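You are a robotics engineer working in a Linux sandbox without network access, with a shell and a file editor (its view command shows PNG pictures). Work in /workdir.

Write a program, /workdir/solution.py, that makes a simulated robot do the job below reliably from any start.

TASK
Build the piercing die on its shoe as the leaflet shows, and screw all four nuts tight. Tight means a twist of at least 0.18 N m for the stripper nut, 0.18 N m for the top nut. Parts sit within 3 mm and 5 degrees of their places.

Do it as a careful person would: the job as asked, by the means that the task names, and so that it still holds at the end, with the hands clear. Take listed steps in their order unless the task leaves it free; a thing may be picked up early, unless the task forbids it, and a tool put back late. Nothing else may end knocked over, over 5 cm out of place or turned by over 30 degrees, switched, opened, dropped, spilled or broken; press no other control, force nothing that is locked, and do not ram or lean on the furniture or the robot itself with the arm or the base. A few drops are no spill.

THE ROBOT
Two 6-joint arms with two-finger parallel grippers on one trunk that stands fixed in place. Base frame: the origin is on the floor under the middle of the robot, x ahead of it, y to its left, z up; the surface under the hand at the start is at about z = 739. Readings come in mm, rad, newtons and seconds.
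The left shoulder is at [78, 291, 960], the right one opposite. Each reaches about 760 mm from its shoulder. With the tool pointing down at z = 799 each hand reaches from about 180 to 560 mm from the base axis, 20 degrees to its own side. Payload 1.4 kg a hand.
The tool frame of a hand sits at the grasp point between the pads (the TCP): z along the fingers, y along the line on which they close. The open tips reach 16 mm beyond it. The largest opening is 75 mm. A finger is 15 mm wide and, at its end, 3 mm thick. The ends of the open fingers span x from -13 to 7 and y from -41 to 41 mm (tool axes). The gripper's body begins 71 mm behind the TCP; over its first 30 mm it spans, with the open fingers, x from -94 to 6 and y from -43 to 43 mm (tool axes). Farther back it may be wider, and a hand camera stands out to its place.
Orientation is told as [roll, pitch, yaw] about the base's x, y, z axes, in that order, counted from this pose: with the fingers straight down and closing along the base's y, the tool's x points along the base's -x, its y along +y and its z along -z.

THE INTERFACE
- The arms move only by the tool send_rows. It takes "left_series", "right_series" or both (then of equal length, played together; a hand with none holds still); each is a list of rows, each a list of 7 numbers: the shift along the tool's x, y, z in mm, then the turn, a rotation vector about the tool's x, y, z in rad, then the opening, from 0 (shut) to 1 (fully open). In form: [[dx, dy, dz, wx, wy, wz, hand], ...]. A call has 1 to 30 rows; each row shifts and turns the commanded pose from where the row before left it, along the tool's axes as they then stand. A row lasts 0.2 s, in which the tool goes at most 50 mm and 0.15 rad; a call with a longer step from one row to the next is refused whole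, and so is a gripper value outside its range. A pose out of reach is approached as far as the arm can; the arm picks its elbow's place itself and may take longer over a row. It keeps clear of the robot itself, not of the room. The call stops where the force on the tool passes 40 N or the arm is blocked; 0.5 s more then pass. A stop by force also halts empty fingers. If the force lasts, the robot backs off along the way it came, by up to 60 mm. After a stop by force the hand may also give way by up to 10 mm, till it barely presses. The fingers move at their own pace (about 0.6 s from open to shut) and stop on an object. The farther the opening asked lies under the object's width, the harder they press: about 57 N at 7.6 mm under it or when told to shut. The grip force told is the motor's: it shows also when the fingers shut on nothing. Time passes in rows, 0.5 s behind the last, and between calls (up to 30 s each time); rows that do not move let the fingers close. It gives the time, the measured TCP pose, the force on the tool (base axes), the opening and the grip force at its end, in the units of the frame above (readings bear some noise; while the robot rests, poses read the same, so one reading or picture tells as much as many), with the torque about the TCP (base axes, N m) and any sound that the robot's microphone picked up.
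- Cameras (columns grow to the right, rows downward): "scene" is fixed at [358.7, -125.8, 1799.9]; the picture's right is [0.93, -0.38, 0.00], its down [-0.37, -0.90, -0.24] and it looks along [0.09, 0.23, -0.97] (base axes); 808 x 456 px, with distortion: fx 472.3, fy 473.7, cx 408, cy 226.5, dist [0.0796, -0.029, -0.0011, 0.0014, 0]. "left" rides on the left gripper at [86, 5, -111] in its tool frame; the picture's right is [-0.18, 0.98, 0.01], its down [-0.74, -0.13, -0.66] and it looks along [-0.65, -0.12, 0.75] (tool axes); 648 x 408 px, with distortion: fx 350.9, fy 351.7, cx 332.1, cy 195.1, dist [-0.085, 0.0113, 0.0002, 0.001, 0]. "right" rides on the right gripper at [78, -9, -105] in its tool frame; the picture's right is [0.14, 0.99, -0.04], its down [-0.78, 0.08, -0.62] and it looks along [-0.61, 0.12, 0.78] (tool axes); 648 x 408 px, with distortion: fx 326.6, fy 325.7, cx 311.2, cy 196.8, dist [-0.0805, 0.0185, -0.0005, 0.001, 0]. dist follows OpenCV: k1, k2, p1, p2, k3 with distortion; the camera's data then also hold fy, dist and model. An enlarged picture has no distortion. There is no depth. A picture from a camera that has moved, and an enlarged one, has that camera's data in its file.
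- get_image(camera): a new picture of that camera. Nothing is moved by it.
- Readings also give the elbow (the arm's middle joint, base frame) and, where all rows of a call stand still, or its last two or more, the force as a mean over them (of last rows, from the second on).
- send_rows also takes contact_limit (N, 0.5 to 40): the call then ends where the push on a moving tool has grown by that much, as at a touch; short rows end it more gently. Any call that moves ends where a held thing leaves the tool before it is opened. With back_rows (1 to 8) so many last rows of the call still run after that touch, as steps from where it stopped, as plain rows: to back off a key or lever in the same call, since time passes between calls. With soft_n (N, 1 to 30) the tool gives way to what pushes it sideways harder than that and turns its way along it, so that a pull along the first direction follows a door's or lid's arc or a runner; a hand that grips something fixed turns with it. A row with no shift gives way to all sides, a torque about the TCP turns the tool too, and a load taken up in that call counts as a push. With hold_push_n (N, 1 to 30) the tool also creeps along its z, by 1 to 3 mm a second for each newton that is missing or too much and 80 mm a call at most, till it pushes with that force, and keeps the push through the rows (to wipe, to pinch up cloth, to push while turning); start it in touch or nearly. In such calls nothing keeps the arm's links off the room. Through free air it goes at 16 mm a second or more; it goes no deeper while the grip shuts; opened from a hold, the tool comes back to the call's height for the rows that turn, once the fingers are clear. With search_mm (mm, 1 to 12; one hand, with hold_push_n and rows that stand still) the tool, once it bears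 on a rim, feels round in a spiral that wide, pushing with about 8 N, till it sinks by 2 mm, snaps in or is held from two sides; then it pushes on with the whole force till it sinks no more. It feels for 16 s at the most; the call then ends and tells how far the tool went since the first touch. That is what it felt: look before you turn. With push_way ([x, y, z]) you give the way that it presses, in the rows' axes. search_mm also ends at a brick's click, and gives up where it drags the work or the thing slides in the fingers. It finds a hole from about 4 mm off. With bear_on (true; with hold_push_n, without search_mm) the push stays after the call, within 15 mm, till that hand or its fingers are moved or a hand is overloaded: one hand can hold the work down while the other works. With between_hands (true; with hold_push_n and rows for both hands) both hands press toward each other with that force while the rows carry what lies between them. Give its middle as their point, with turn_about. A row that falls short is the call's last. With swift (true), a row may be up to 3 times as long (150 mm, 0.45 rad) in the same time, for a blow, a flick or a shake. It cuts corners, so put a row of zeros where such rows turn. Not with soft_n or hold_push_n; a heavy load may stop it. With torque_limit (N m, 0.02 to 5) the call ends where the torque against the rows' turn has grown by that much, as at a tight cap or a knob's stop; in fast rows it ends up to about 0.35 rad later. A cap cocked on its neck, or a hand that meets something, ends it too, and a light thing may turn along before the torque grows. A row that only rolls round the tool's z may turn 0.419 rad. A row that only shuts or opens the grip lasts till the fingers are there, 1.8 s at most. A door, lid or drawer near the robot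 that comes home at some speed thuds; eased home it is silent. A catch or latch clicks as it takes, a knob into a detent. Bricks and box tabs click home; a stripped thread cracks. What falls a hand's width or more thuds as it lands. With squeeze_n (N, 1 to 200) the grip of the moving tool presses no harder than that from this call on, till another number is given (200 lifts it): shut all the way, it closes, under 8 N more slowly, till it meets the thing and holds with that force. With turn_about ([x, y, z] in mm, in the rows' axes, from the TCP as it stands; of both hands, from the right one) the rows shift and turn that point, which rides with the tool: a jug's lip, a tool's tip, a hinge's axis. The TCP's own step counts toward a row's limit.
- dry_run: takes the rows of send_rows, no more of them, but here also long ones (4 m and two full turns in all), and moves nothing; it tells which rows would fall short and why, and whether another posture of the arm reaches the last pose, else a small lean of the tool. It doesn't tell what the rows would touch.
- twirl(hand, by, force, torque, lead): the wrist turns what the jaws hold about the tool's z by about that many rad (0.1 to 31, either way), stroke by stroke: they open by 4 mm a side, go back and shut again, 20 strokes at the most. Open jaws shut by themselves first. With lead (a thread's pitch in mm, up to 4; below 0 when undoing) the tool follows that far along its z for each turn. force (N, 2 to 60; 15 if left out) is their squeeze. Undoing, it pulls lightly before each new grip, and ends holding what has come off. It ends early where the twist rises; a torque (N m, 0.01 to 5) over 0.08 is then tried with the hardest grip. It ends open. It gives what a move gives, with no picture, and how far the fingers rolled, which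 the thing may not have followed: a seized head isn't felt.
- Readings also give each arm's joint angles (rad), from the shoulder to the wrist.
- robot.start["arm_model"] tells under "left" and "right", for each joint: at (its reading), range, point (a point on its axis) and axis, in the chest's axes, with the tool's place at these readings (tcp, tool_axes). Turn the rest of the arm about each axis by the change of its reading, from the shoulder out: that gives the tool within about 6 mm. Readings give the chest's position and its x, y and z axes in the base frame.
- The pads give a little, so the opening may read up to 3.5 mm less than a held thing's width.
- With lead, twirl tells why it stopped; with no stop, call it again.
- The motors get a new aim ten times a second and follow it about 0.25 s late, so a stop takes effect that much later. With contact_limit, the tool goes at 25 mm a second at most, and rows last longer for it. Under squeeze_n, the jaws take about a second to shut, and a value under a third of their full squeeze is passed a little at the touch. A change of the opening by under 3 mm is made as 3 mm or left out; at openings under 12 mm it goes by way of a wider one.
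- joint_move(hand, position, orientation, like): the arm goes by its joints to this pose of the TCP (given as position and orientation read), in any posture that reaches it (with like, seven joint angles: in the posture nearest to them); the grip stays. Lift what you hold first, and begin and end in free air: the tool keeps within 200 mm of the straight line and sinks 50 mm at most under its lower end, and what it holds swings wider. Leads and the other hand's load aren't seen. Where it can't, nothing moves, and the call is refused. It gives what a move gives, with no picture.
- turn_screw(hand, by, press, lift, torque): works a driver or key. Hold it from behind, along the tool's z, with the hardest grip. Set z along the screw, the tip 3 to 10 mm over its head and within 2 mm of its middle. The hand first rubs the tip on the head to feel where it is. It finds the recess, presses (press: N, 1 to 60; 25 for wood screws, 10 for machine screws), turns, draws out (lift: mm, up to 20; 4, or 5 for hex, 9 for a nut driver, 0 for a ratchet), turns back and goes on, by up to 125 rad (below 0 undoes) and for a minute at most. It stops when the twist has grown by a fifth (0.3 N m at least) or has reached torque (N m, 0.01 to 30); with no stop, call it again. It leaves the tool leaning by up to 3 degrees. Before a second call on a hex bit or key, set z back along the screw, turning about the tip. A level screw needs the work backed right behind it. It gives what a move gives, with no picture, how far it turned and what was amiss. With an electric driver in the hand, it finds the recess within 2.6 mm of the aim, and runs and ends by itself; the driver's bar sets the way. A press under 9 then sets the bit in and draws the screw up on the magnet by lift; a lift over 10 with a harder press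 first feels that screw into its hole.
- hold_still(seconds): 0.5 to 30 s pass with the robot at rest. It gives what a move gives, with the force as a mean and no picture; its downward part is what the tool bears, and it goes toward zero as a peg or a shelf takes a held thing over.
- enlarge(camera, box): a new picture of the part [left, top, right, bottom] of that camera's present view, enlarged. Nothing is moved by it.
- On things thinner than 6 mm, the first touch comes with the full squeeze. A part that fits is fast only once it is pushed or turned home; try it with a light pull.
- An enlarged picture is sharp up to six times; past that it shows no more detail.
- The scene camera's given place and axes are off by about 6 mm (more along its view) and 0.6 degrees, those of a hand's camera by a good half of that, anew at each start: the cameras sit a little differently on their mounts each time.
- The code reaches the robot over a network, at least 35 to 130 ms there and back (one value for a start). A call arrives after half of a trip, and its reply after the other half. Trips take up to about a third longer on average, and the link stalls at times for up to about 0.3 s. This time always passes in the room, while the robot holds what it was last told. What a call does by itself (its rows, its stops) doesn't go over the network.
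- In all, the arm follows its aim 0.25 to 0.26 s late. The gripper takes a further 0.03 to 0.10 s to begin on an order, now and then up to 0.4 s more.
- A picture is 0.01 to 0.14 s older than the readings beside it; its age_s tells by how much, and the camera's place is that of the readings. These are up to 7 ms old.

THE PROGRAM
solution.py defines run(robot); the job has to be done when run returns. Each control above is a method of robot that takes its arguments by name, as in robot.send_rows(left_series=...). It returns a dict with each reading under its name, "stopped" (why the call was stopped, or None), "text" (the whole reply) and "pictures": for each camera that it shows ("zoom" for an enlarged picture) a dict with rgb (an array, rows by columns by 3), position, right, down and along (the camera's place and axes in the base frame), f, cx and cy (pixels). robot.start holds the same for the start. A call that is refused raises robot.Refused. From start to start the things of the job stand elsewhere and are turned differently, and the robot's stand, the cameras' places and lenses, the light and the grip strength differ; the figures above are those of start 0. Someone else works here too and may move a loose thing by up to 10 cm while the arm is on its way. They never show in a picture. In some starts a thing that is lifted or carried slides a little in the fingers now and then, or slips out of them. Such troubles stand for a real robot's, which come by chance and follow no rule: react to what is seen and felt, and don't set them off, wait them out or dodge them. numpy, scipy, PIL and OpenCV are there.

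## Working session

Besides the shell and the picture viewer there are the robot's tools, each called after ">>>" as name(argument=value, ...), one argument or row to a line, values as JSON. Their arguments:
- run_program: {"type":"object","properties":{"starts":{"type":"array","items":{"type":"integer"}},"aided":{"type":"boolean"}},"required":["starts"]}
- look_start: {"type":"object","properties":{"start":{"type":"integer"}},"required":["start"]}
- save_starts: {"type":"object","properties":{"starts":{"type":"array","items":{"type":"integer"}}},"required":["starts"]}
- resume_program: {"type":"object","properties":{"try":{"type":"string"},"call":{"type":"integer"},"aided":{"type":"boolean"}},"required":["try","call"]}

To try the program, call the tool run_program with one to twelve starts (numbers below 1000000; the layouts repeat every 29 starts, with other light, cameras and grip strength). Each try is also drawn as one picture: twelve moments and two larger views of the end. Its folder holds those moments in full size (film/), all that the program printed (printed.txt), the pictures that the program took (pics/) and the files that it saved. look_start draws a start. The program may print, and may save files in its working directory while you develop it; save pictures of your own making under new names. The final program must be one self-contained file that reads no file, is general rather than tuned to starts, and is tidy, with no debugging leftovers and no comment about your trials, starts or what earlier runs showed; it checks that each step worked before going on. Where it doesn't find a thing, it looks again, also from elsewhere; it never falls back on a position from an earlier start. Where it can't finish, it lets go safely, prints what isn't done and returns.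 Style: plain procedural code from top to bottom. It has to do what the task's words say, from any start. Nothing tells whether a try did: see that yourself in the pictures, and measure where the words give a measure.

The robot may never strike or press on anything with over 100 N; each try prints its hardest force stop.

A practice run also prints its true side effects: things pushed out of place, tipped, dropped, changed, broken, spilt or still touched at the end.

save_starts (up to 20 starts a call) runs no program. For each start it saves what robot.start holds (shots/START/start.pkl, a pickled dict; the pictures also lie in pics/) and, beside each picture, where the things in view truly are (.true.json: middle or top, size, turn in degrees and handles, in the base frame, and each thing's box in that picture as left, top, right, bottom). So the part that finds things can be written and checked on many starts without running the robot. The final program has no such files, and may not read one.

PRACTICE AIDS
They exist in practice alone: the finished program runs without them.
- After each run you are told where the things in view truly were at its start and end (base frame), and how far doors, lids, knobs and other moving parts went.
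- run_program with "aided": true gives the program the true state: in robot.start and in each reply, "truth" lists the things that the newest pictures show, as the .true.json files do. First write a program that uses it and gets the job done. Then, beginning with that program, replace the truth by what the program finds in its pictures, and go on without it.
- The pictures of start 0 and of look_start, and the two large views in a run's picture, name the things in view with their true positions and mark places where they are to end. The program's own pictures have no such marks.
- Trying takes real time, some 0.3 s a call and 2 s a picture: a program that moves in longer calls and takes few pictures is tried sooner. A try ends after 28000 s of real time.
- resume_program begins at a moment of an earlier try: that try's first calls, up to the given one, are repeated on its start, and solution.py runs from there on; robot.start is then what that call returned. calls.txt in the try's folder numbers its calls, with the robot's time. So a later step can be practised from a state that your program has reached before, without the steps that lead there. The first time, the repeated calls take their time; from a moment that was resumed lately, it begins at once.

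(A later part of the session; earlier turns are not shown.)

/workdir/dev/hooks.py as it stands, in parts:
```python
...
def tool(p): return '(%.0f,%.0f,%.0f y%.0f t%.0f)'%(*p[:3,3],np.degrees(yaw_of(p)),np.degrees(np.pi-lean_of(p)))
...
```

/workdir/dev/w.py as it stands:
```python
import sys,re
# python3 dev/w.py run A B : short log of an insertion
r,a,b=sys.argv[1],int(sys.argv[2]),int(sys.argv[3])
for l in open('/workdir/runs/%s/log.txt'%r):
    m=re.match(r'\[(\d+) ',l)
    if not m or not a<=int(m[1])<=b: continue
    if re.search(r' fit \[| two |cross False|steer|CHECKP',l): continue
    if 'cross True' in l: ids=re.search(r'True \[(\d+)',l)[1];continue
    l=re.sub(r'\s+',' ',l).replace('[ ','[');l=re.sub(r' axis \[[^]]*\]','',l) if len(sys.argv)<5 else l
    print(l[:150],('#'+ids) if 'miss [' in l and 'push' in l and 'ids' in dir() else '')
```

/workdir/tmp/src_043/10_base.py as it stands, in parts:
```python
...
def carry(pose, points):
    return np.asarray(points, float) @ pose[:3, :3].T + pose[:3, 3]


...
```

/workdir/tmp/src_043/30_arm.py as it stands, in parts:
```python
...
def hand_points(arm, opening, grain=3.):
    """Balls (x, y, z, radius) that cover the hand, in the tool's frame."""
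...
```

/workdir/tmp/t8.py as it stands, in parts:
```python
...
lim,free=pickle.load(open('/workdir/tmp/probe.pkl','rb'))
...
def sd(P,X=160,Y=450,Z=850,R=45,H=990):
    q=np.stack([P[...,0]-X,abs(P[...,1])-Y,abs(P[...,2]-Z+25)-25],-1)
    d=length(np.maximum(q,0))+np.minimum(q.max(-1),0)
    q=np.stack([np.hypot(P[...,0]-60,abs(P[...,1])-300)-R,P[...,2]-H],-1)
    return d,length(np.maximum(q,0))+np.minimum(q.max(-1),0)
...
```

```bash
cd /workdir && cat >> tmp/t8.py <<'EOF'
print('-----')
B={(h,o):hand_points(arms[h],o,8) for h in HANDS for o in (25.,42.,70.)}
for k,b in B.items():
    b[-4,3]=20;b[-3,3]=14;b[-3,2]=-117
def room(L,**k):
    out=[]
    for h,o,p,*_ in L:
        b=B[h,o];d,e=sd(carry(p,b[:,:3]),**k);out.append(((d-b[:,3]).min(),(e-b[:,3]).min(),np.minimum(d,e).__sub__(b[:,3]).argmin()))
    return np.array(out)
for k in (dict(Z=860,R=50,H=990),dict(Z=860,R=60,H=1000),dict(Z=860,R=65,H=1010),dict(Z=865,R=60,H=1000)):
    r=room(lim,**k);pl=r[:,0]<r[:,1]
    print(k,'platform',pl.sum(),np.percentile(r[pl,0],[1,10,25,50,75,90,99]),'base',np.percentile(r[~pl,1],[1,10,25,50,75,90,99]))
r=room(lim,Z=860,R=60,H=1000)
for i in np.argsort(-r[:,:2].min(1))[:16]: print(r[i],B[lim[i][:2]][int(r[i,2])],lim[i][:2],tool(lim[i][2]))
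EOF
python3 tmp/t8.py | sed -n '/-----/,$p'
```

```text
-----
{'Z': 860, 'R': 50, 'H': 990} platform 672 [-18.4  -13.74  -5.56   1.99  10.44  18.25  24.34] base [-20.59 -10.03  -3.85   2.68   9.22  15.24  23.92]
{'Z': 860, 'R': 60, 'H': 1000} platform 645 [-18.52 -13.88  -5.86   1.96  10.44  18.12  24.28] base [-28.8  -16.48  -9.76  -4.67   2.04  11.43  20.1 ]
{'Z': 860, 'R': 65, 'H': 1010} platform 634 [-18.57 -13.92  -6.03   1.83  10.04  18.03  24.28] base [-33.07 -22.63 -13.54  -8.85   1.66   9.68  20.87]
{'Z': 865, 'R': 60, 'H': 1000} platform 652 [-23.26 -17.72  -8.45   0.38   8.68  16.17  21.76] base [-29.26 -17.25 -10.11  -4.93   1.91  12.01  20.28]
[ 26.05 160.15  37.  ] [  6.5  -19.32  -3.2    0.  ] ('left', np.float64(25.0)) (206,37,858 y-83 t6)
[ 25.7  134.48  55.  ] [-29.02 -22.71 -16.     0.  ] ('left', np.float64(25.0)) (209,63,848 y-94 t9)
[25.13 48.34 54.  ] [-29.02  22.71 -16.     0.  ] ('left', np.float64(25.0)) (209,395,848 y97 t11)
[24.65 84.49 69.  ] [-31.44 -24.32 -20.     0.  ] ('left', np.float64(25.0)) (209,202,850 y-92 t7)
[ 24.6  181.49  68.  ] [-31.44  24.32 -20.     0.  ] ('right', np.float64(25.0)) (209,-18,847 y91 t8)
[ 24.44  50.08 133.  ] [ -5. -36. -76.  13.] ('right', np.float64(25.0)) (227,-154,804 y-83 t1)
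[ 24.3   98.03 122.  ] [-80.  36. -76.  13.] ('right', np.float64(42.0)) (240,186,778 y132 t28)
[ 24.25 133.36 122.  ] [-80.  36. -76.  13.] ('right', np.float64(25.0)) (244,-107,799 y112 t9)
[ 24.1  121.67  72.  ] [  6.5   24.32 -20.     0.  ] ('right', np.float64(25.0)) (209,86,845 y85 t16)
[ 23.75 201.65 118.  ] [-80. -36. -76.  13.] ('left', np.float64(42.0)) (241,-32,788 y-133 t22)
[ 23.73 158.85 122.  ] [-80.  36. -76.  13.] ('right', np.float64(42.0)) (233,30,804 y93 t1)
[ 23.71 100.47  37.  ] [  6.5  -19.32  -3.2    0.  ] ('left', np.float64(25.0)) (203,-55,854 y-60 t13)
[ 23.45  24.64 122.  ] [-80.  36. -76.  13.] ('right', np.float64(25.0)) (246,-284,808 y103 t3)
[23.43 63.27 24.  ] [ 6.5  18.19  3.2   0.  ] ('right', np.float64(25.0)) (199,-66,878 y71 t33)
[23.37 47.72 63.  ] [  6.5  -22.71 -16.     0.  ] ('left', np.float64(25.0)) (207,218,852 y-72 t9)
[ 23.28  82.82 122.  ] [-80.  36. -76.  13.] ('right', np.float64(42.0)) (238,135,802 y97 t1)
```

```bash
cd /workdir && python3 dev/w.py 043_start24 500 900 | grep -E "stroke|height|RAISE|travel|tight|started" | cut -c1-110 | awk '{printf "%s | ", $0} NR%2==0{print ""}' | sed -e 's/ERR//g' -e 's/  */ /g' | awk 'NR<14 || (NR>26 && NR<40)'; echo; for s in 043_start22 043_start90 043_start94; do python3 dev/w.py $s 0 2000 | grep -E "stroke|tight" | awk '{if($3=="stroke") printf "%s/%s ", $4,$7; else print "T"}' | sed -e 's/0\././g' -e 's/0 / /g'; done
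```

```text
[501 711] travel right (361,-29,818 y139 t1) miss [-2.8 0.4 -1.5 -0.1 0.3 0.2] | [504 716] travel left (430,176,930 y-100 t43) miss [1.8 1.4 0.6 0.3 0.2 0.4] | 
[517 729] travel left (270,430,963 y29 t9) miss [0.8 0.1 -0.8 -0.1 -0.2 -0.4] | [522 736] nut started | 
[525 744] travel right (358,-31,826 y160 t5) miss [-0.9 -0.7 0.6 0.4 -0.2 -0.1] | [530 747] height 5.15 286 | 
[534 756] stroke 4.19 30 twist 0.050 F [-0.28 0.22 -0.63] | [537 761] height 4.32 287 | 
[541 770] stroke 4.19 30 twist 0.050 F [1.74 1.34 -1.27] | [544 774] height 3.93 288 | 
[547 782] stroke 4.19 30 twist 0.030 F [1.47 1.44 -1.5 ] | [550 787] height 3.13 289 | 
[553 795] stroke 4.19 30 twist 0.090 F [1.39 1.35 -1.66] | [556 799] height 2.43 290 | 
[559 807] stroke 4.19 30 twist 0.070 F [0.48 0.81 -1.55] | [562 812] height 1.73 291 | 
[566 820] stroke 4.19 30 twist 0.040 F [1.6 1.26 -0.69] | [569 825] height 1.26 292 | 
[572 833] stroke 4.19 30 twist 0.030 F [-1.29 -0.4 -0.31] | [575 837] height 0.5 293 | 
[579 846] stroke 4.19 30 twist 0.250 F [1.31 0.96 -0.54] | [582 848] height -0.02 294 | 
[586 854] stroke 0.55 60 twist 0.220 F [1.01 0.03 0.73] | [589 856] height -0.26 295 | 
[592 861] stroke 0.55 60 twist 0.260 F [2.73 1.24 0. ] | [595 863] height -0.09 296 | 
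[679 954] stroke 0.55 60 twist 0.280 F [1.41 0.73 -0.15] | [682 956] height -0.31 310 | 
[686 962] stroke 0.55 60 twist 0.330 F [2.07 1.46 -0.14] | [689 964] height -0.5 311 | 
[692 968] stroke 0.55 60 twist 0.320 F [2.03 1.15 -0.45] | [695 970] height -0.38 312 | 
[698 975] stroke 0.55 60 twist 0.280 F [2.32 1.18 -0.78] | [701 977] height -0.28 313 | 
[704 981] stroke 0.55 60 twist 0.310 F [2.12 0.81 0.07] | [706 985] RAISE screw_down Unfinished the stripper nut does not come tight at screw_down 516 | 
[707 988] travel right (360,-29,849 y20 t15) miss [-0.4 -0.4 -0.2 -0.4 0. 0.3] | [710 994] travel right (359,-28,825 y160 t5) miss [0.9 -0.5 0.4 0.1 -0.2 -0.1] | 
[715 997] height 0.45 323 | [719 1006] stroke 4.19 30 twist 0.150 F [1.28 0.71 -0.07] | 
[722 1008] height -0.72 324 | [726 1014] stroke 0.55 60 twist 0.280 F [2.18 0.92 0.01] | 
[729 1016] height 0.06 325 | [732 1020] stroke 0.55 60 twist 0.300 F [1.12 0.36 0.14] | 
[735 1022] height -0.41 326 | [738 1027] stroke 0.55 60 twist 0.330 F [1.39 0.27 0.6 ] | 
[741 1028] height -0.82 327 | [744 1033] stroke 0.55 60 twist 0.250 F [2.56 1.4 -0.6 ] | 
[747 1035] height -0.31 328 | [750 1040] stroke 0.55 60 twist 0.270 F [0.4 -1.01 0.51] | 
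[753 1042] height -0.34 329 | [757 1047] stroke 0.55 60 twist 0.270 F [2.51 0.97 -0.52] | 

4.19/.05 4.19/.02 4.19/.03 4.19/.05 4.19/.06 4.19/.08 4.19/.04 4.19/.04 4.19/.02 4.19/.22 .55/.32 .55/.28 .55/.25 .55/.25 .55/.25 .55/.26 .55/.25 .55/.26 .55/.24 .55/.30 .55/.34 .55/.36 .55/.33 .55/.33 .55/.35 .55/.42 T
4.19/.04 4.19/.03 4.19/.05 4.19/.05 4.19/.04 4.19/.06 4.19/.04 4.19/.03 4.19/.05 4.19/.17 .55/.28 .55/.39 T
4.19/.05 4.19/.03 4.19/.01 4.19/.07 4.19/.07 4.19/.07 4.19/.05 4.19/.02 4.19/.04 4.19/.14 4.19/.19 .55/.51 T
4.01/.04 4.01/.02 4.01/.03 4.01/.05 4.01/.06 4.01/.06 4.01/.08 4.01/.04 4.01/.02 4.01/.20 .55/.44 T
3.84/.04 3.84/.06 3.84/.07 3.84/.07 3.84/.05 3.84/.04 3.84/.06 3.84/.04 3.84/.05 3.84/.14 .55/.45 T
2.97/.01 2.97/.02 2.97/.04 2.97/.07 2.97/.07 2.97/.09 2.97/.05 2.97/.02 2.97/.07 2.97/.06 2.97/.08 2.97/.08 2.97/.23 .55/.44 T
2.62/.02 2.62/.03 2.62/.06 2.62/.05 2.62/.07 2.62/.05 2.62/.07 2.62/.05 2.62/.05 2.62/.04 2.62/.05 2.62/.06 2.62/.05 2.62/.04 .55/.27 .55/.31 .55/.35 T
2.44/.05 2.44/.07 2.44/.05 2.44/.04 2.44/.09 2.44/.07 2.44/.03 2.44/.07 2.44/.07 2.44/.05 2.44/.05 2.44/.06 2.44/.07 2.44/.06 2.44/.08 2.44/.18 .55/.49 T
4.19/.01 4.19/.06 4.19/.05 4.19/.04 4.19/.05 4.19/.04 4.19/.08 4.19/.05 4.19/.08 4.19/.06 .55/.04 4.19/.21 .55/.26 .55/.32 .55/.36 T
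4.36/.08 4.36/.05 4.36/.04 4.36/.04 4.36/.06 4.36/.03 4.36/.03 4.36/.08 4.36/.10 .55/.07 4.36/.03 .55/.08 4.36/.20 .55/.27 .55/.31 .55/.34 .55/.35 .55/.37 T
4.19/.04 4.19/.07 4.19/.03 4.19/.05 4.19/.05 4.19/.05 4.19/.03 4.19/.06 4.19/.04 4.19/.06 4.19/.27 .55/.38 T
4.36/.03 4.36/.06 4.36/.05 4.36/.09 4.36/.04 4.36/.09 4.36/.03 4.36/.04 4.36/.02 4.36/.03 4.36/.07 4.36/.04 4.19/.06 4.19/.03 4.19/.15 4.19/.23 .55/.48 T
```

```bash
cd /workdir && for d in runs/043_start* runs/041_start*; do grep -E "  miss |nut started|inserted|thud" $d/log.txt | awk -v d=${d#runs/} '/inserted/{a=prev;f=1;next} /  miss /{if(f==1){b=$0;f=2} else if(f==2){f=0}; prev=$0} /nut started/{print d, a, "||", b; f=0}' ; done | sed -e 's/\[ */[/g' -e 's/  */ /g' -e 's/ERR \[[^]]*\]//g' -e 's/\[[0-9]* [0-9]*\] miss//g' -e 's/_start/ /' | awk '{print}' | sed -E 's/axis \[[^]]*\] push ([-0-9.]+) +(tilt [0-9]+)? *\|\|/p \1 \2 ||/' | cut -c1-150 | head -48
```

```text
043 106  [-0.1 0. -6.6 0.6 0.1 -1.8] p 10.38  ||  [0.3 -0.2 -7. -0.5 -0.1 90.1] axis [0. 0. -6.8] push -13.12 
043 106  [0.7 -0.3 -7. -2. -0.9 -0.3] p 5.0 tilt 6 ||  [-0.2 -0. -6.5 -0.3 -0.3 91.3] axis [-0. 0. -6.7] push -2.02  tilt 0
043 106  [0.3 0.1 -6.6 2. -2.7 2.2] p 6.65  ||  [0.1 -0.3 -7. -2.4 -1.8 93.8] axis [-0.1 -0.2 -6.6] push -7.88 
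043 106  [0.2 0.3 -7.1 -0.3 0.1 1.2] p 4.31 tilt 0 ||  [-0.5 -0.3 -7. -0.6 -0.7 92.5] axis [-0.2 -0.4 -8. ] push -6.08  tilt 1
043 20  [0.3 0.2 -5.4 2.6 -0.2 -2.5] p 5.81  ||  [0.7 -0.1 -4.9 0.8 -2.1 89.6] axis [0.1 0.1 -3.9] push -4.75 
043 21  [0.1 0.4 -5.5 3.6 -1.4 -1.1] p 4.5 tilt 0 ||  [1. -0.8 -5.9 1.4 -4.5 90.1] axis [-0.1 -0.3 -4.1] push -1.14  tilt 0
043 21  [-0.6 -0.2 -4.7 4.1 -0.6 1.6] p 7.54  ||  [0.1 -0. -5.1 2.1 -3. 92.8] axis [0. 0. -5.] push -5.12  tilt 0
043 21  [-0.4 0.6 -6. 4.8 1.5 -1. ] p 7.89 tilt 0 ||  [0.6 -0.1 -6.2 3.4 -3. 90.6] axis [0.1 0.2 -5.3] push -7.79  tilt 0
043 21  [-0. 0.3 -6.3 3.6 -1.6 0.2] p 8.24 tilt 0 ||  [0.5 -0.4 -6.9 0.7 -3.2 92.1] axis [-0. -0.1 -6.1] push -2.89  tilt 0
043 22  [-0.3 0.7 -7.2 4. 1.9 -0.2] p 3.22 tilt 0 ||  [1. 0.4 -6.3 4.4 -1. 91.4] axis [0.5 -0.3 -5. ] push -5.54  tilt 0
043 22  [0.2 0.3 -7.2 -0.6 0.6 -0.4] p 5.48  ||  [0.7 0.6 -6.6 2.6 0.5 91.6] axis [0.4 -0.2 -5.5] push -6.81 
043 22  [-0.1 -0.1 -6.5 2.1 -0.7 -0.1] p 5.95 tilt 0 ||  [-0. 0.5 -6.9 0.2 -1.1 91.1] axis [0.2 0.3 -7.2] push -6.63  tilt 0
043 22  [-0.2 -0.1 -7.7 -0.1 0. 0.2] p 10.38  ||  [0.2 0.4 -7.4 -1.2 -0.4 91.9] axis [0. 0. -6.6] push -9.4 
043 23  [-0.3 0.1 -5. 0.8 0. -0.3] p 4.49  ||  [-0.1 -0.1 -4.2 1.5 -0.2 91.2] axis [-0.1 -0.1 -4.2] push -0.61 
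043 23  [-0.3 -0.3 -5. 0.8 1. -2.5] p 3.06 tilt 0 ||  [-0.3 0.2 -3.8 2. 1.3 89.5] axis [-0. 0. -4.5] push -7.01  tilt 0
043 23  [-0.5 -0.2 -5.4 0.1 1.5 -1.2] p 8.16  ||  [-0.5 0.1 -4.5 -0.5 1.2 90.2] axis [-0.1 -0.2 -4.9] push -7.92 
043 23  [0.2 1. -6.5 5.8 -1. 3. ] p 9.13 tilt 5 ||  [0. -2.2 -9.6 2.6 -4.4 95.3] axis [-1.1 -1.2 -8.3] push -2.25  tilt 5
043 24  [0.2 0.6 -5.2 2.7 0.6 0.5] p 7.86 tilt 0 ||  [0.6 -0.1 -4.5 2.4 -1.7 92. ] axis [0.3 -0.3 -4. ] push -1.95  tilt 0
043 24  [0.4 0.3 -5.2 -2.4 -2.6 -1.6] p 4.71  ||  [-0.1 -0.3 -4.7 -2.9 -1.2 90. ] axis [0.1 -0.1 -5.2] push -6.08 
043 24  [-0.1 0. -5.5 -0. 1.5 -0.7] p 6.27  ||  [-0.4 -0. -4.6 0.9 1.3 90.2] axis [-0.2 0.2 -5. ] push -6.46 
043 24  [-0.2 -0.4 -5.1 1.6 -2.2 0.6] p 8.95 tilt 0 ||  [-1. 0.6 -4.6 -0.3 -1.4 92. ] axis [-0.2 -0.1 -5.8] push -7.92  tilt 1
043 25  [0.2 0.3 -6.3 2.6 -0.1 -1.1] p 5.65 tilt 0 ||  [-0.1 0.3 -4.8 1.5 -2. 90.4] axis [0.1 0.2 -5. ] push -5.87  tilt 0
043 25  [-0.6 -0.6 -5.9 1.2 0.7 -1.5] p 4.63  ||  [-0.8 0.6 -5.2 1.5 -0.5 90.5] axis [0.1 0.1 -5.8] push -6.46 
043 25  [0.3 0. -6.5 0.2 -1.9 -1.2] p 6.26  ||  [-0.3 0.4 -6.9 -0.1 -0.3 90.3] axis [-0.3 -0. -7.3] push -6.94 
043 25  [0. -0.5 -6.7 -0.6 1.2 -1. ] p 4.67 tilt 0 ||  [0.3 0. -6.6 0.6 0.8 90.5] axis [0.1 0.1 -6.1] push -4.28  tilt 0
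043 26  [0.3 -0.5 -5.8 -1. -1.5 -0.3] p 4.18  ||  [-0.2 -0.9 -5.8 -0.8 -0.6 91.2] axis [0.3 -0.4 -6.7] push -2.59 
043 26  [-0.3 0.8 -6.8 3.5 2. -0.3] p 6.72 tilt 0 ||  [0.6 -0.1 -6.7 2.5 -1. 91.5] axis [0.3 -0.3 -6. ] push -4.07  tilt 0
043 26  [-0.3 0.6 -7.3 2.3 2.2 -0.4] p 4.76 tilt 0 ||  [1.3 0.6 -8.1 3.6 -0.8 91.3] axis [0.4 -0.3 -6.6] push -7.21  tilt 0
043 26  [-0.9 0.7 -7.1 2.4 2.8 -0.2] p 9.99 tilt 0 ||  [1.1 0.6 -9.2 4. -0.1 91.7] axis [0.2 -0.2 -6.8] push -2.86  tilt 0
043 27  [0. 0.5 -5.2 4.4 -0.9 0.8] p 3.13  ||  [0. -0.6 -5. 2.9 -5. 92.2] axis [-0.2 -0.5 -4.7] push -7.53 
043 27  [0.3 0.4 -5.7 0. 0.6 1.9] p 8.51 tilt 0 ||  [0.1 -0.2 -5.2 0.1 0.5 93.9] axis [-0.1 -0.1 -5. ] push -2.64  tilt 0
043 27  [0.2 0.4 -5.6 4.4 -0.9 -1.6] p 9.53 tilt 1 ||  [0.6 -0.5 -5.8 1.5 -4.3 89.4] axis [-0.1 -0.3 -4.8] push -8.3  tilt 1
043 27  [-0.5 -0.8 -5.3 0.5 0.6 2.8] p 7.4  ||  [-0.6 0. -4.4 0.8 -0. 94. ] axis [-0.3 -0.3 -5.3] push -2.73 
043 28  [-0.1 -0.4 -5.3 -0.7 1.8 2.4] p 7.02 tilt 0 ||  [-0.7 0.9 -4.5 -0.2 2.5 94. ] axis [0.1 0.2 -6.3] push -2.32  tilt 0
043 28  [-0.3 0.1 -6.3 -0.5 -0.1 -0.9] p 4.18  ||  [0.5 0.1 -5.9 0.4 -0.3 56. ] axis [0. -0. -5.6] push -5.73 
043 28  [-0. 0.2 -5.9 2.1 -2.6 -0.4] p 8.51 tilt 0 ||  [0.3 -0.1 -6.2 -0. -2.2 90.9] axis [0.2 0.1 -5.8] push 0.6  tilt 0
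043 28  [-0.4 0.3 -6.1 -0.3 -3.8 0.7] p 8.49 tilt 2 ||  [-0.8 -0.4 -5.4 -2.7 -3.6 91.9] axis [-0.3 -0.6 -6.1] push -7.6  tilt 1
043 90  [0.4 0.3 -6.5 2.8 0.4 -1.7] p 8.88 tilt 0 ||  [0.3 -0.1 -6. 1.2 -0.9 90.2] axis [0. 0. -5.6] push 1.12  tilt 0
043 90  [0.3 -0.1 -6.9 -1.5 1. -0.8] p 4.26 tilt 0 ||  [0.7 -0.1 -6.7 0.4 -0.2 90. ] axis [0. 0. -6.3] push -0.35  tilt 0
043 90  [0.3 -0.2 -7.1 0.5 -1.3 -1.6] p 6.73  ||  [-0.1 -0.1 -7.1 -0.6 -0.2 89.4] axis [-0.1 -0. -7.1] push -1.79 
043 90  [0.2 0.2 -7.3 1. -0.5 -0.2] p 4.5 tilt 0 ||  [0.9 -0.3 -7.1 0.6 -0.9 91.2] axis [0. 0. -6.5] push -2.14  tilt 0
043 94  [-0.1 1.1 -7. 1.2 0.1 -0.4] p 8.13 tilt 0 ||  [0.3 -0.6 -7. 1.7 -2.2 91.1] axis [-0.2 -0.3 -6.1] push -4.62  tilt 0
043 94  [0.6 0.7 -7.1 3.4 -2.2 0.9] p 8.46 tilt 0 ||  [0.5 -1.2 -6.9 0.9 -4.3 92.4] axis [-0.4 -0.6 -5.4] push -1.4  tilt 0
043 94  [-0.3 -0. -7.2 0.1 1.4 -1.3] p 3.21 tilt 0 ||  [0.5 -0. -8.1 1.5 -1.9 90.1] axis [0.1 0.1 -7.4] push -4.61  tilt 1
043 94  [-0.3 -0.3 -6.8 -1.2 0.7 -0.2] p 11.07 tilt 0 ||  [-0.3 -0.1 -7.6 0.7 -1.6 91.7] axis [-0.1 -0.2 -7.9] push -3.14  tilt 0
041 32  [-0.8 -0.7 -5.9 -0.3 0. 0.4] p 4.13 tilt 0 ||  [-0.6 0.3 -5.8 -1.1 0.1 92.3] axis [-0.4 -0.2 -6.3] push -6.16  tilt 0
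041 32  [0.3 0.9 -6.6 0.1 -1.1 -1.1] p 6.77  ||  [-1.9 -0.4 -5.3 -1.1 -0.8 90.9] axis [-0.1 -0.7 -6.9] push -5.11 
041 32  [-0.7 -0.5 -6.5 0.2 -0.8 -1. ] p 6.51  ||  [-0.4 0.2 -6.9 -1.3 0. 90.8] axis [-0.4 -0.1 -7.1] push -7.39 
```

```bash
cd /workdir && ls && wc -c src/* && cat src/10_base.py src/30_arm.py
```

```text
dev
pics
runs
shots
solution.py
src
start0
tmp
  2458 src/10_base.py
  6836 src/20_parts.py
 14146 src/30_arm.py
 18847 src/40_vision.py
  8084 src/50_calib.py
 21406 src/55_survey.py
 12335 src/60_plan.py
 23670 src/70_handle.py
  4707 src/80_job.py
112489 total
"""Builds the piercing die on its shoe and screws its four nuts tight.

Lengths are in mm and angles in rad. A pose is a 4 x 4 matrix; the pose of a
part has its origin in the middle of the part's foot, with z up.
"""
from collections import namedtuple
from contextlib import suppress
from types import SimpleNamespace as Record

import cv2
import numpy as np

HANDS = ('left', 'right')
UP = np.array([0., 0., 1.])

world = Record()
arms = {}


class Unfinished(Exception):
    """A step that could not be done."""


class Missing(Exception):
    """A thing, given as the argument, is not where it should be."""


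# ---------------------------------------------------------------- geometry

def rotation(vector):
    return cv2.Rodrigues(np.asarray(vector, float))[0]


def rotation_vector(pose):
    return cv2.Rodrigues(np.ascontiguousarray(pose[:3, :3]))[0].ravel()


def frame(place=(0, 0, 0), axes=np.eye(3)):
    pose = np.eye(4)
    pose[:3, :3], pose[:3, 3] = axes, place
    return pose


def upright(place, yaw=0.):
    return frame(place, rotation(yaw * UP))


def inverse(pose):
    return np.linalg.inv(pose)


def carry(pose, points):
    return np.asarray(points, float) @ pose[:3, :3].T + pose[:3, 3]


def shifted(pose, shift):
    return frame(shift) @ pose


def turned(pose, vector, about=None):
    """The pose turned by a rotation vector about a point (its own origin if none is given)."""
    about = pose[:3, 3] if about is None else np.asarray(about, float)
    return frame(about, rotation(vector)) @ frame(-about) @ pose


def difference(start, end):
    """Shift and rotation vector from one pose to another, in the base's axes."""
    return np.r_[end[:3, 3] - start[:3, 3], rotation_vector(end[:3, :3] @ start[:3, :3].T)]


def stepped(pose, step):
    return shifted(turned(pose, step[3:]), step[:3])


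def yaw_of(pose):
    return np.arctan2(-pose[0, 1], pose[1, 1])


def level(pose):
    return upright(pose[:3, 3], yaw_of(pose))


def lean_of(pose):
    return np.arccos(np.clip(pose[2, 2], -1, 1))


def wrapped(angle, period=2 * np.pi):
    return (angle + period / 2) % period - period / 2


def length(vectors):
    return np.linalg.norm(vectors, axis=-1)


def unit(vectors):
    return vectors / (length(vectors)[..., None] + 1e-12)


def tool_axes(yaw, tilt):
    """Fingers down, camera behind them as seen along yaw, then tilted to point forward."""
    return rotation(yaw * UP) @ rotation([0, np.pi - tilt, 0])


# -------------------------------------------------------------------- arms
# Joints: swing, shoulder, elbow (0 when straight), wrist pitch, wrist sway, wrist roll.
# The readings come from the motors; arm.offset is what the true joints have more than they.

SHOULDERS = {'left': np.array([60., 300., 960.]), 'right': np.array([60., -300., 960.])}
SHOULDER_OFFSET, UPPER_ARM, FOREARM, WRIST_LINK, ELBOW_BEND = 20., 264., 252.3, 73.8, .2399
WRIST_IN_TOOL = np.array([-44., 0., -166.4])
LOWEST = np.array([-2.5, -1.5, .25, -1.52, -1.5, -2.04])
HIGHEST = np.array([2.5, 2.0, 2.75, 1.52, 1.5, 2.04])
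JOINT_LAG = np.array([.0012, .0035, .001, .007, .008, .0095])
FULL_OPENING = 75.
TIP = np.array([1., 0., 16.])


def joints_of(hand, poses):
    """Inverse kinematics, also of stacked poses; out of reach the elbow comes out as 0."""
    x, y, z, place = (poses[..., :3, i] for i in range(4))
    wrist = place + WRIST_IN_TOOL[0] * x + WRIST_IN_TOOL[2] * z - SHOULDERS[hand]
    swing = np.arctan2(wrist[..., 1], wrist[..., 0])
    cos, sin = np.cos(swing), np.sin(swing)
    x_side, y_side, z_side = (axis[..., 1] * cos - axis[..., 0] * sin for axis in (x, y, z))
    pitch = np.arctan2(z[..., 0] * cos + z[..., 1] * sin, z[..., 2]) % (2 * np.pi)
    out = np.hypot(wrist[..., 0], wrist[..., 1]) - SHOULDER_OFFSET - WRIST_LINK * np.sin(pitch)
    high = wrist[..., 2] - WRIST_LINK * np.cos(pitch)
    elbow = np.arccos(np.clip((out ** 2 + high ** 2 - UPPER_ARM ** 2 - FOREARM ** 2) / (2 * UPPER_ARM * FOREARM), -1, 1))
    shoulder = np.arctan2(out, high) - np.arctan2(FOREARM * np.sin(elbow), UPPER_ARM + FOREARM * np.cos(elbow))
    return np.stack([swing, shoulder, elbow, pitch - shoulder - elbow - ELBOW_BEND,
                     np.arcsin(np.clip(z_side, -1, 1)), np.arctan2(-x_side, y_side)], -1)


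def kinematics(hand, joints):
    """The tool's pose at these joint angles, and its Jacobian."""
    swing, shoulder, elbow, bend, sway, roll = joints
    ahead, side = np.array([np.cos(swing), np.sin(swing), 0]), np.array([-np.sin(swing), np.cos(swing), 0])
    points = [SHOULDERS[hand], SHOULDERS[hand] + SHOULDER_OFFSET * ahead]
    for link, angle in ((UPPER_ARM, shoulder), (FOREARM, shoulder + elbow), (WRIST_LINK, shoulder + elbow + ELBOW_BEND + bend)):
        along = np.sin(angle) * ahead + np.cos(angle) * UP
        points.append(points[-1] + link * along)
    across = np.cos(angle) * ahead - np.sin(angle) * UP
    z = np.cos(sway) * along + np.sin(sway) * side
    level = np.cos(sway) * side - np.sin(sway) * along
    axes = np.array([np.cos(roll) * across - np.sin(roll) * level, np.cos(roll) * level + np.sin(roll) * across, z]).T
    pose = frame(points[-1] - axes @ WRIST_IN_TOOL, axes)
    hinges = np.array([UP, side, side, side, -across, -z])
    return pose, np.hstack([np.cross(hinges, pose[:3, 3] - np.array(points + points[-1:])), hinges]).T


def joint_range(arm):
    """The true joint angles within which both they and the readings keep to the limits."""
    return LOWEST + np.maximum(arm.offset, 0), HIGHEST + np.minimum(arm.offset, 0)


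def joint_margin(arm, poses):
    """How far the joint nearest to its limit is from it; for the elbow, 150 mm of reach count as 1."""
    joints, (low, high) = joints_of(arm.hand, poses), joint_range(arm)
    return np.minimum(np.minimum(joints - low, high - joints).min(-1), .43 * (joints[..., 2] ** 2 - low[2] ** 2))


def motor_pose(arm, pose):
    return kinematics(arm.hand, joints_of(arm.hand, pose) - arm.offset)[0]


def true_pose(arm, reading):
    return kinematics(arm.hand, joints_of(arm.hand, reading) + arm.offset)[0]


def take_readings(reply):
    for hand, arm in arms.items():
        roll, pitch, yaw = reply[hand + '_orientation']
        axes = rotation([0, 0, yaw]) @ rotation([0, pitch, 0]) @ rotation([roll, 0, 0]) @ np.diag([-1., 1., -1.])
        arm.reading = frame(reply[hand + '_position'], axes)
        arm.pose = true_pose(arm, arm.reading)
        arm.opening = reply[hand + '_opening']
        arm.force = np.array(reply.get(hand + '_mean force', reply[hand + '_contact_force']))
        arm.torque = np.array(reply[hand + '_ft_torque'])
        if arm.held:
            arm.held.pose = arm.pose @ arm.hold


def row_to(arm, command):
    """The row that takes the robot's commanded pose to this one, in the tenths of a mm that it counts in."""
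    step = inverse(arm.command) @ command
    row = np.r_[step[:3, 3].round(1), rotation_vector(step).round(5), arm.grip / FULL_OPENING]
    arm.command = arm.command @ frame(row[:3], rotation(row[3:6]))
    return row.tolist()


def play(arm, poses, rest=1, **limits):
    """Sends a row for each of these true poses, leading each joint by its friction, and then rows of rest."""
    joints = joints_of(arm.hand, arm.reading)
    rows = []
    for pose in poses:
        wanted = joints_of(arm.hand, pose) - arm.offset
        wanted += JOINT_LAG * np.clip((wanted - joints) / .001, -1, 1)
        joints = np.clip(joints, wanted - JOINT_LAG, wanted + JOINT_LAG)
        start = arm.command
        move = difference(start, kinematics(arm.hand, wanted)[0])
        count = 1 + int(max(length(move[:3]) / 49, length(move[3:]) / .149) / (3 if limits.get('swift') else 1))
        rows += [row_to(arm, stepped(start, move * (i + 1) / count)) for i in range(count)]
        arm.aim = pose
    rows += [row_to(arm, arm.command)] * rest
    for first in range(0, len(rows), 30):
        reply = world.robot.send_rows(**{arm.hand + '_series': rows[first:first + 30]}, **limits)
        take_readings(reply)
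        if reply['stopped'] or any('out of reach' in key for key in reply):
            arm.command, arm.aim = arm.reading, arm.pose
            break
    if arm.held and (arm.opening < .5 * arm.width or 'left the tool' in str(reply['stopped'])):
        thing, arm.held = arm.held, None
        raise Missing(thing)
    return reply


def gentle(count):
    """Shares of a way, row by row, with a gentle start and end."""
    speeds = np.minimum(1, .4 * np.minimum(np.arange(count) + 1, count - np.arange(count)))
    return np.cumsum(speeds) / speeds.sum()


def paced(path, step, turn):
    """Poses along a path of poses, at most a step and a turn apart."""
    moves = np.array([difference(a, b) for a, b in zip(path, path[1:])])
    marks = np.r_[0, np.cumsum(np.maximum(length(moves[:, :3]) / step, length(moves[:, 3:]) / turn) + 1e-9)]
    places = np.interp(gentle(int(np.ceil(marks[-1] + min(marks[-1], 1.5)))) * marks[-1], marks, np.arange(len(path)))
    legs = np.minimum(places.astype(int), len(moves) - 1)
    return [stepped(path[leg], moves[leg] * (place - leg)) for leg, place in zip(legs, places)]


def glide(arm, goal, step=15., rest=1, **limits):
    """Moves the aim in a straight line."""
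    return play(arm, paced([arm.aim, goal], step, .13), rest, **limits)


def set_grip(arm, opening, rest=3, **limits):
    arm.grip = float(np.clip(opening, 0, FULL_OPENING))
    play(arm, [], rest, **limits)


def within_reach(arm, pose):
    """The pose, pitched forward and drawn in as far as the joints ask for."""
    ahead = unit((pose[:3, 3] - SHOULDERS[arm.hand]) * [1, 1, 0])
    low, high = joint_range(arm)
    for _ in range(60):
        joints = joints_of(arm.hand, pose)
        if joints[2] > low[2] and joints[3] < high[3]:
            break
        pose = shifted(turned(pose, .015 * np.cross(ahead, UP)), -.5 * ahead)
    return kinematics(arm.hand, np.clip(joints, low, high))[0]


def travel(arm, goal):
    """Moves to a goal over everything that stands on the bench. Where the free hand ends off it, its command has drifted."""
    goal, arm.watching = within_reach(arm, goal), False
    for _ in range(4):
        play(arm, paced(free_path(arm, goal), 20 if arm.held else 40, .13))
        drift, miss = difference(arm.aim, arm.pose), difference(goal, arm.pose)
        if length(arm.force) < 15:
            arm.command = stepped(arm.command, drift * max(.3, 1 - 5 / (length(drift[:3]) + 120 * length(drift[3:]) + .1)))
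        if length(miss[:3]) < 14 and length(miss[3:]) < .1:
            return
        arm.aim = arm.pose
    raise Unfinished('the %s arm is held up on its way' % arm.hand)


def joint_line(arm, ends, step):
    """The poses that the tool passes when all joints turn evenly from one end to the other."""
    first, last = joints_of(arm.hand, np.array(ends))
    return np.array([kinematics(arm.hand, joints)[0] for joints in np.linspace(first, last, 3 + int(abs(last - first).max() / step))])


def free_path(arm, goal):
    """Poses on the way to a goal. A part is carried only as high as the things under it ask for, so that it cannot fall far."""
    ends, balls, things = np.array([within_reach(arm, arm.aim), goal]), body_points(arm), obstacles(arm.held)
    line = joint_line(arm, ends, .04)
    raised = lambda index, height: within_reach(arm, shifted(line[index], (height - line[index, 2, 3]) * UP))
    away = length(line[:, None, :3, 3] - ends[:, :3, 3]) + 60 * length(line[:, None, :3, 1] - ends[:, :3, 1])
    margins = np.minimum((np.maximum(clearance(ends, balls, things) - 1, 6) + .5 * away).min(1), 20 if arm.held else 28)
    heights, low = np.maximum(line[:, 2, 3], ends[:, 2, 3].min()), np.arange(len(line))
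    while len(low) and heights.max() < world.table + 330:
        lack = margins[low] - clearance(np.array([raised(index, heights[index]) for index in low]), balls, things)
        low = low[lack > 0]
        heights[low] += np.maximum(lack[lack > 0], 6)
    marks = np.r_[0, np.cumsum(length(np.diff(line[:, :2, 3], axis=0)))]
    heights = (heights - bool(arm.held) * np.maximum(abs(marks[:, None] - marks) - 15, 0)).max(1)
    up, down = ([raised(index, height) for height in np.arange(line[index, 2, 3], heights[index], 20)] for index in (0, -1))
    return [arm.aim] + up + [raised(*entry) for entry in enumerate(heights)] + down[::-1]


# -------------------------------------------------------------- collisions

# Sections of a finger: z, x of its front edge, thickness; its back is flat.
FINGER = np.array([[16, -4, 3.4], [6, -13, 5.2], [-11, -26, 8.2], [-54, -52, 25.5], [-71, -60, 25.5]])
FINGER_BACK = 6.5
TRUNK = np.array([slab(380, 940, 0, 790, 832)] + [rod(x, y, 156, 0, 1000) for x, y, _ in SHOULDERS.values()])


def hand_points(arm, opening, grain=3.):
    """Balls (x, y, z, radius) that cover the hand, in the tool's frame."""
    balls = []
    for z in np.r_[np.arange(16, -20, -.8 * grain), np.arange(-20, -70, -2 * grain)]:
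        front, thick = (np.interp(-z, -FINGER[:, 0], FINGER[:, i]) for i in (1, 2))
        corners = np.array([(front, 0), (front, thick), (FINGER_BACK, thick), (FINGER_BACK, 0)])
        rim = [point for a, b in zip(corners, corners[1:])
               for point in np.linspace(a, b, 1 + int(length(b - a) / grain / (1.4 if z > -20 else 3)), endpoint=False)]
        balls += [(x, side * (opening / 2 + y), z, 0) for x, y in rim + [corners[-1]] for side in (1, -1)]
    balls += [(x, y, -76, 13) for x in (-80, -55, -30, -5) for y in (-36, -18, 0, 18, 36)]
    balls += [(-44, y, -112, 12) for y in (-90, -70, 70, 90)]
    eye = arm.mount[:3, 3] - 10 * arm.mount[:3, 2]
    balls += [(*eye, 30), (45, 0, -125, 24), (-44, 0, -120, 52), (*WRIST_IN_TOOL, 50)]
    return np.array(balls, float)


def body_points(arm):
    """Balls that cover the hand and what it holds."""
    balls = hand_points(arm, max(arm.opening, arm.grip), 8)
    if arm.held:
        long, wide, _, _, top = solids_of(arm.held)[0, 2:7]
        faces = [(x, y, z) for x in np.linspace(-long, long, 7) for y in (-wide, 0, wide) for z in (0, top / 2, top)]
        balls = np.vstack([balls, np.c_[carry(arm.hold, faces), np.zeros(len(faces))]])
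    return balls


def cover_of(thing):
    """A level pose and solids in its frame that cover a thing."""
    if lean_of(thing.pose) < .2:
        return level(thing.pose), solids_of(thing)
    pose = upright(middle_of(thing), yaw_of(thing.pose))
    long, wide, top = carry(inverse(pose), box_corners(thing)).max(0)
    return pose, np.array([slab(2 * long, 2 * wide, 0, 0, top)])


def beside(points, solid):
    """How far points lie outside a solid's outline."""
    x, y, long, wide, radius = solid[:5]
    past = abs(points[..., :2] - [x, y]) - [long - radius, wide - radius]
    return length(np.maximum(past, 0)) + np.minimum(past.max(-1), 0) - radius


def clearance(poses, balls, things, bench=True):
    """Least distance of the balls, at each of the tool's poses, from the trunk, the things and all that is under them."""
    points = (balls[:, :3] @ poses[:, :3, :3].transpose(0, 2, 1) + poses[:, None, :3, 3]).astype(np.float32)
    radii = np.broadcast_to(balls[:, 3], points.shape[:2])
    room = points[..., 2] - world.table - radii if bench else np.full(radii.shape, 30.)
    for pose, solids in [(frame(), TRUNK)] + [cover_of(thing) for thing in things]:
        near = points[..., 2] - radii < pose[2, 3] + solids[:, 6].max() + 30
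        extent = abs(pose[:2, :2]) @ (abs(solids[:, :2]) + solids[:, 2:4]).max(0)
        for axis in (0, 1):
            near &= abs(points[..., axis] - pose[axis, 3]) - radii < extent[axis] + 30
        if near.any():
            local = carry(inverse(pose), points[near])
            gap = room[near]
            for solid in solids:
                flat, high = beside(local, solid), local[:, 2] - solid[6]
                outside = np.hypot(np.maximum(flat, 0), np.maximum(high, 0))
                gap = np.minimum(gap, outside + np.minimum(np.maximum(flat, high), 0) - radii[near])
            room[near] = gap
    return room.min(1)


def arm_gap(poses):
    """How far apart the two arms are as seen from above, with their tools at these poses (by hand)."""
    discs = []
    for hand, pose in poses.items():
        balls = hand_points(arms[hand], FULL_OPENING, 30)
        forearm = np.linspace(carry(pose, WRIST_IN_TOOL), SHOULDERS[hand], 8)
        discs.append(np.vstack([np.c_[carry(pose, balls[:, :3])[:, :2], balls[:, 3]], np.c_[forearm[:, :2], np.full(8, 55)]]))
    return (length(discs[0][:, None, :2] - discs[1][:, :2]) - discs[0][:, None, 2] - discs[1][:, 2]).min()
```

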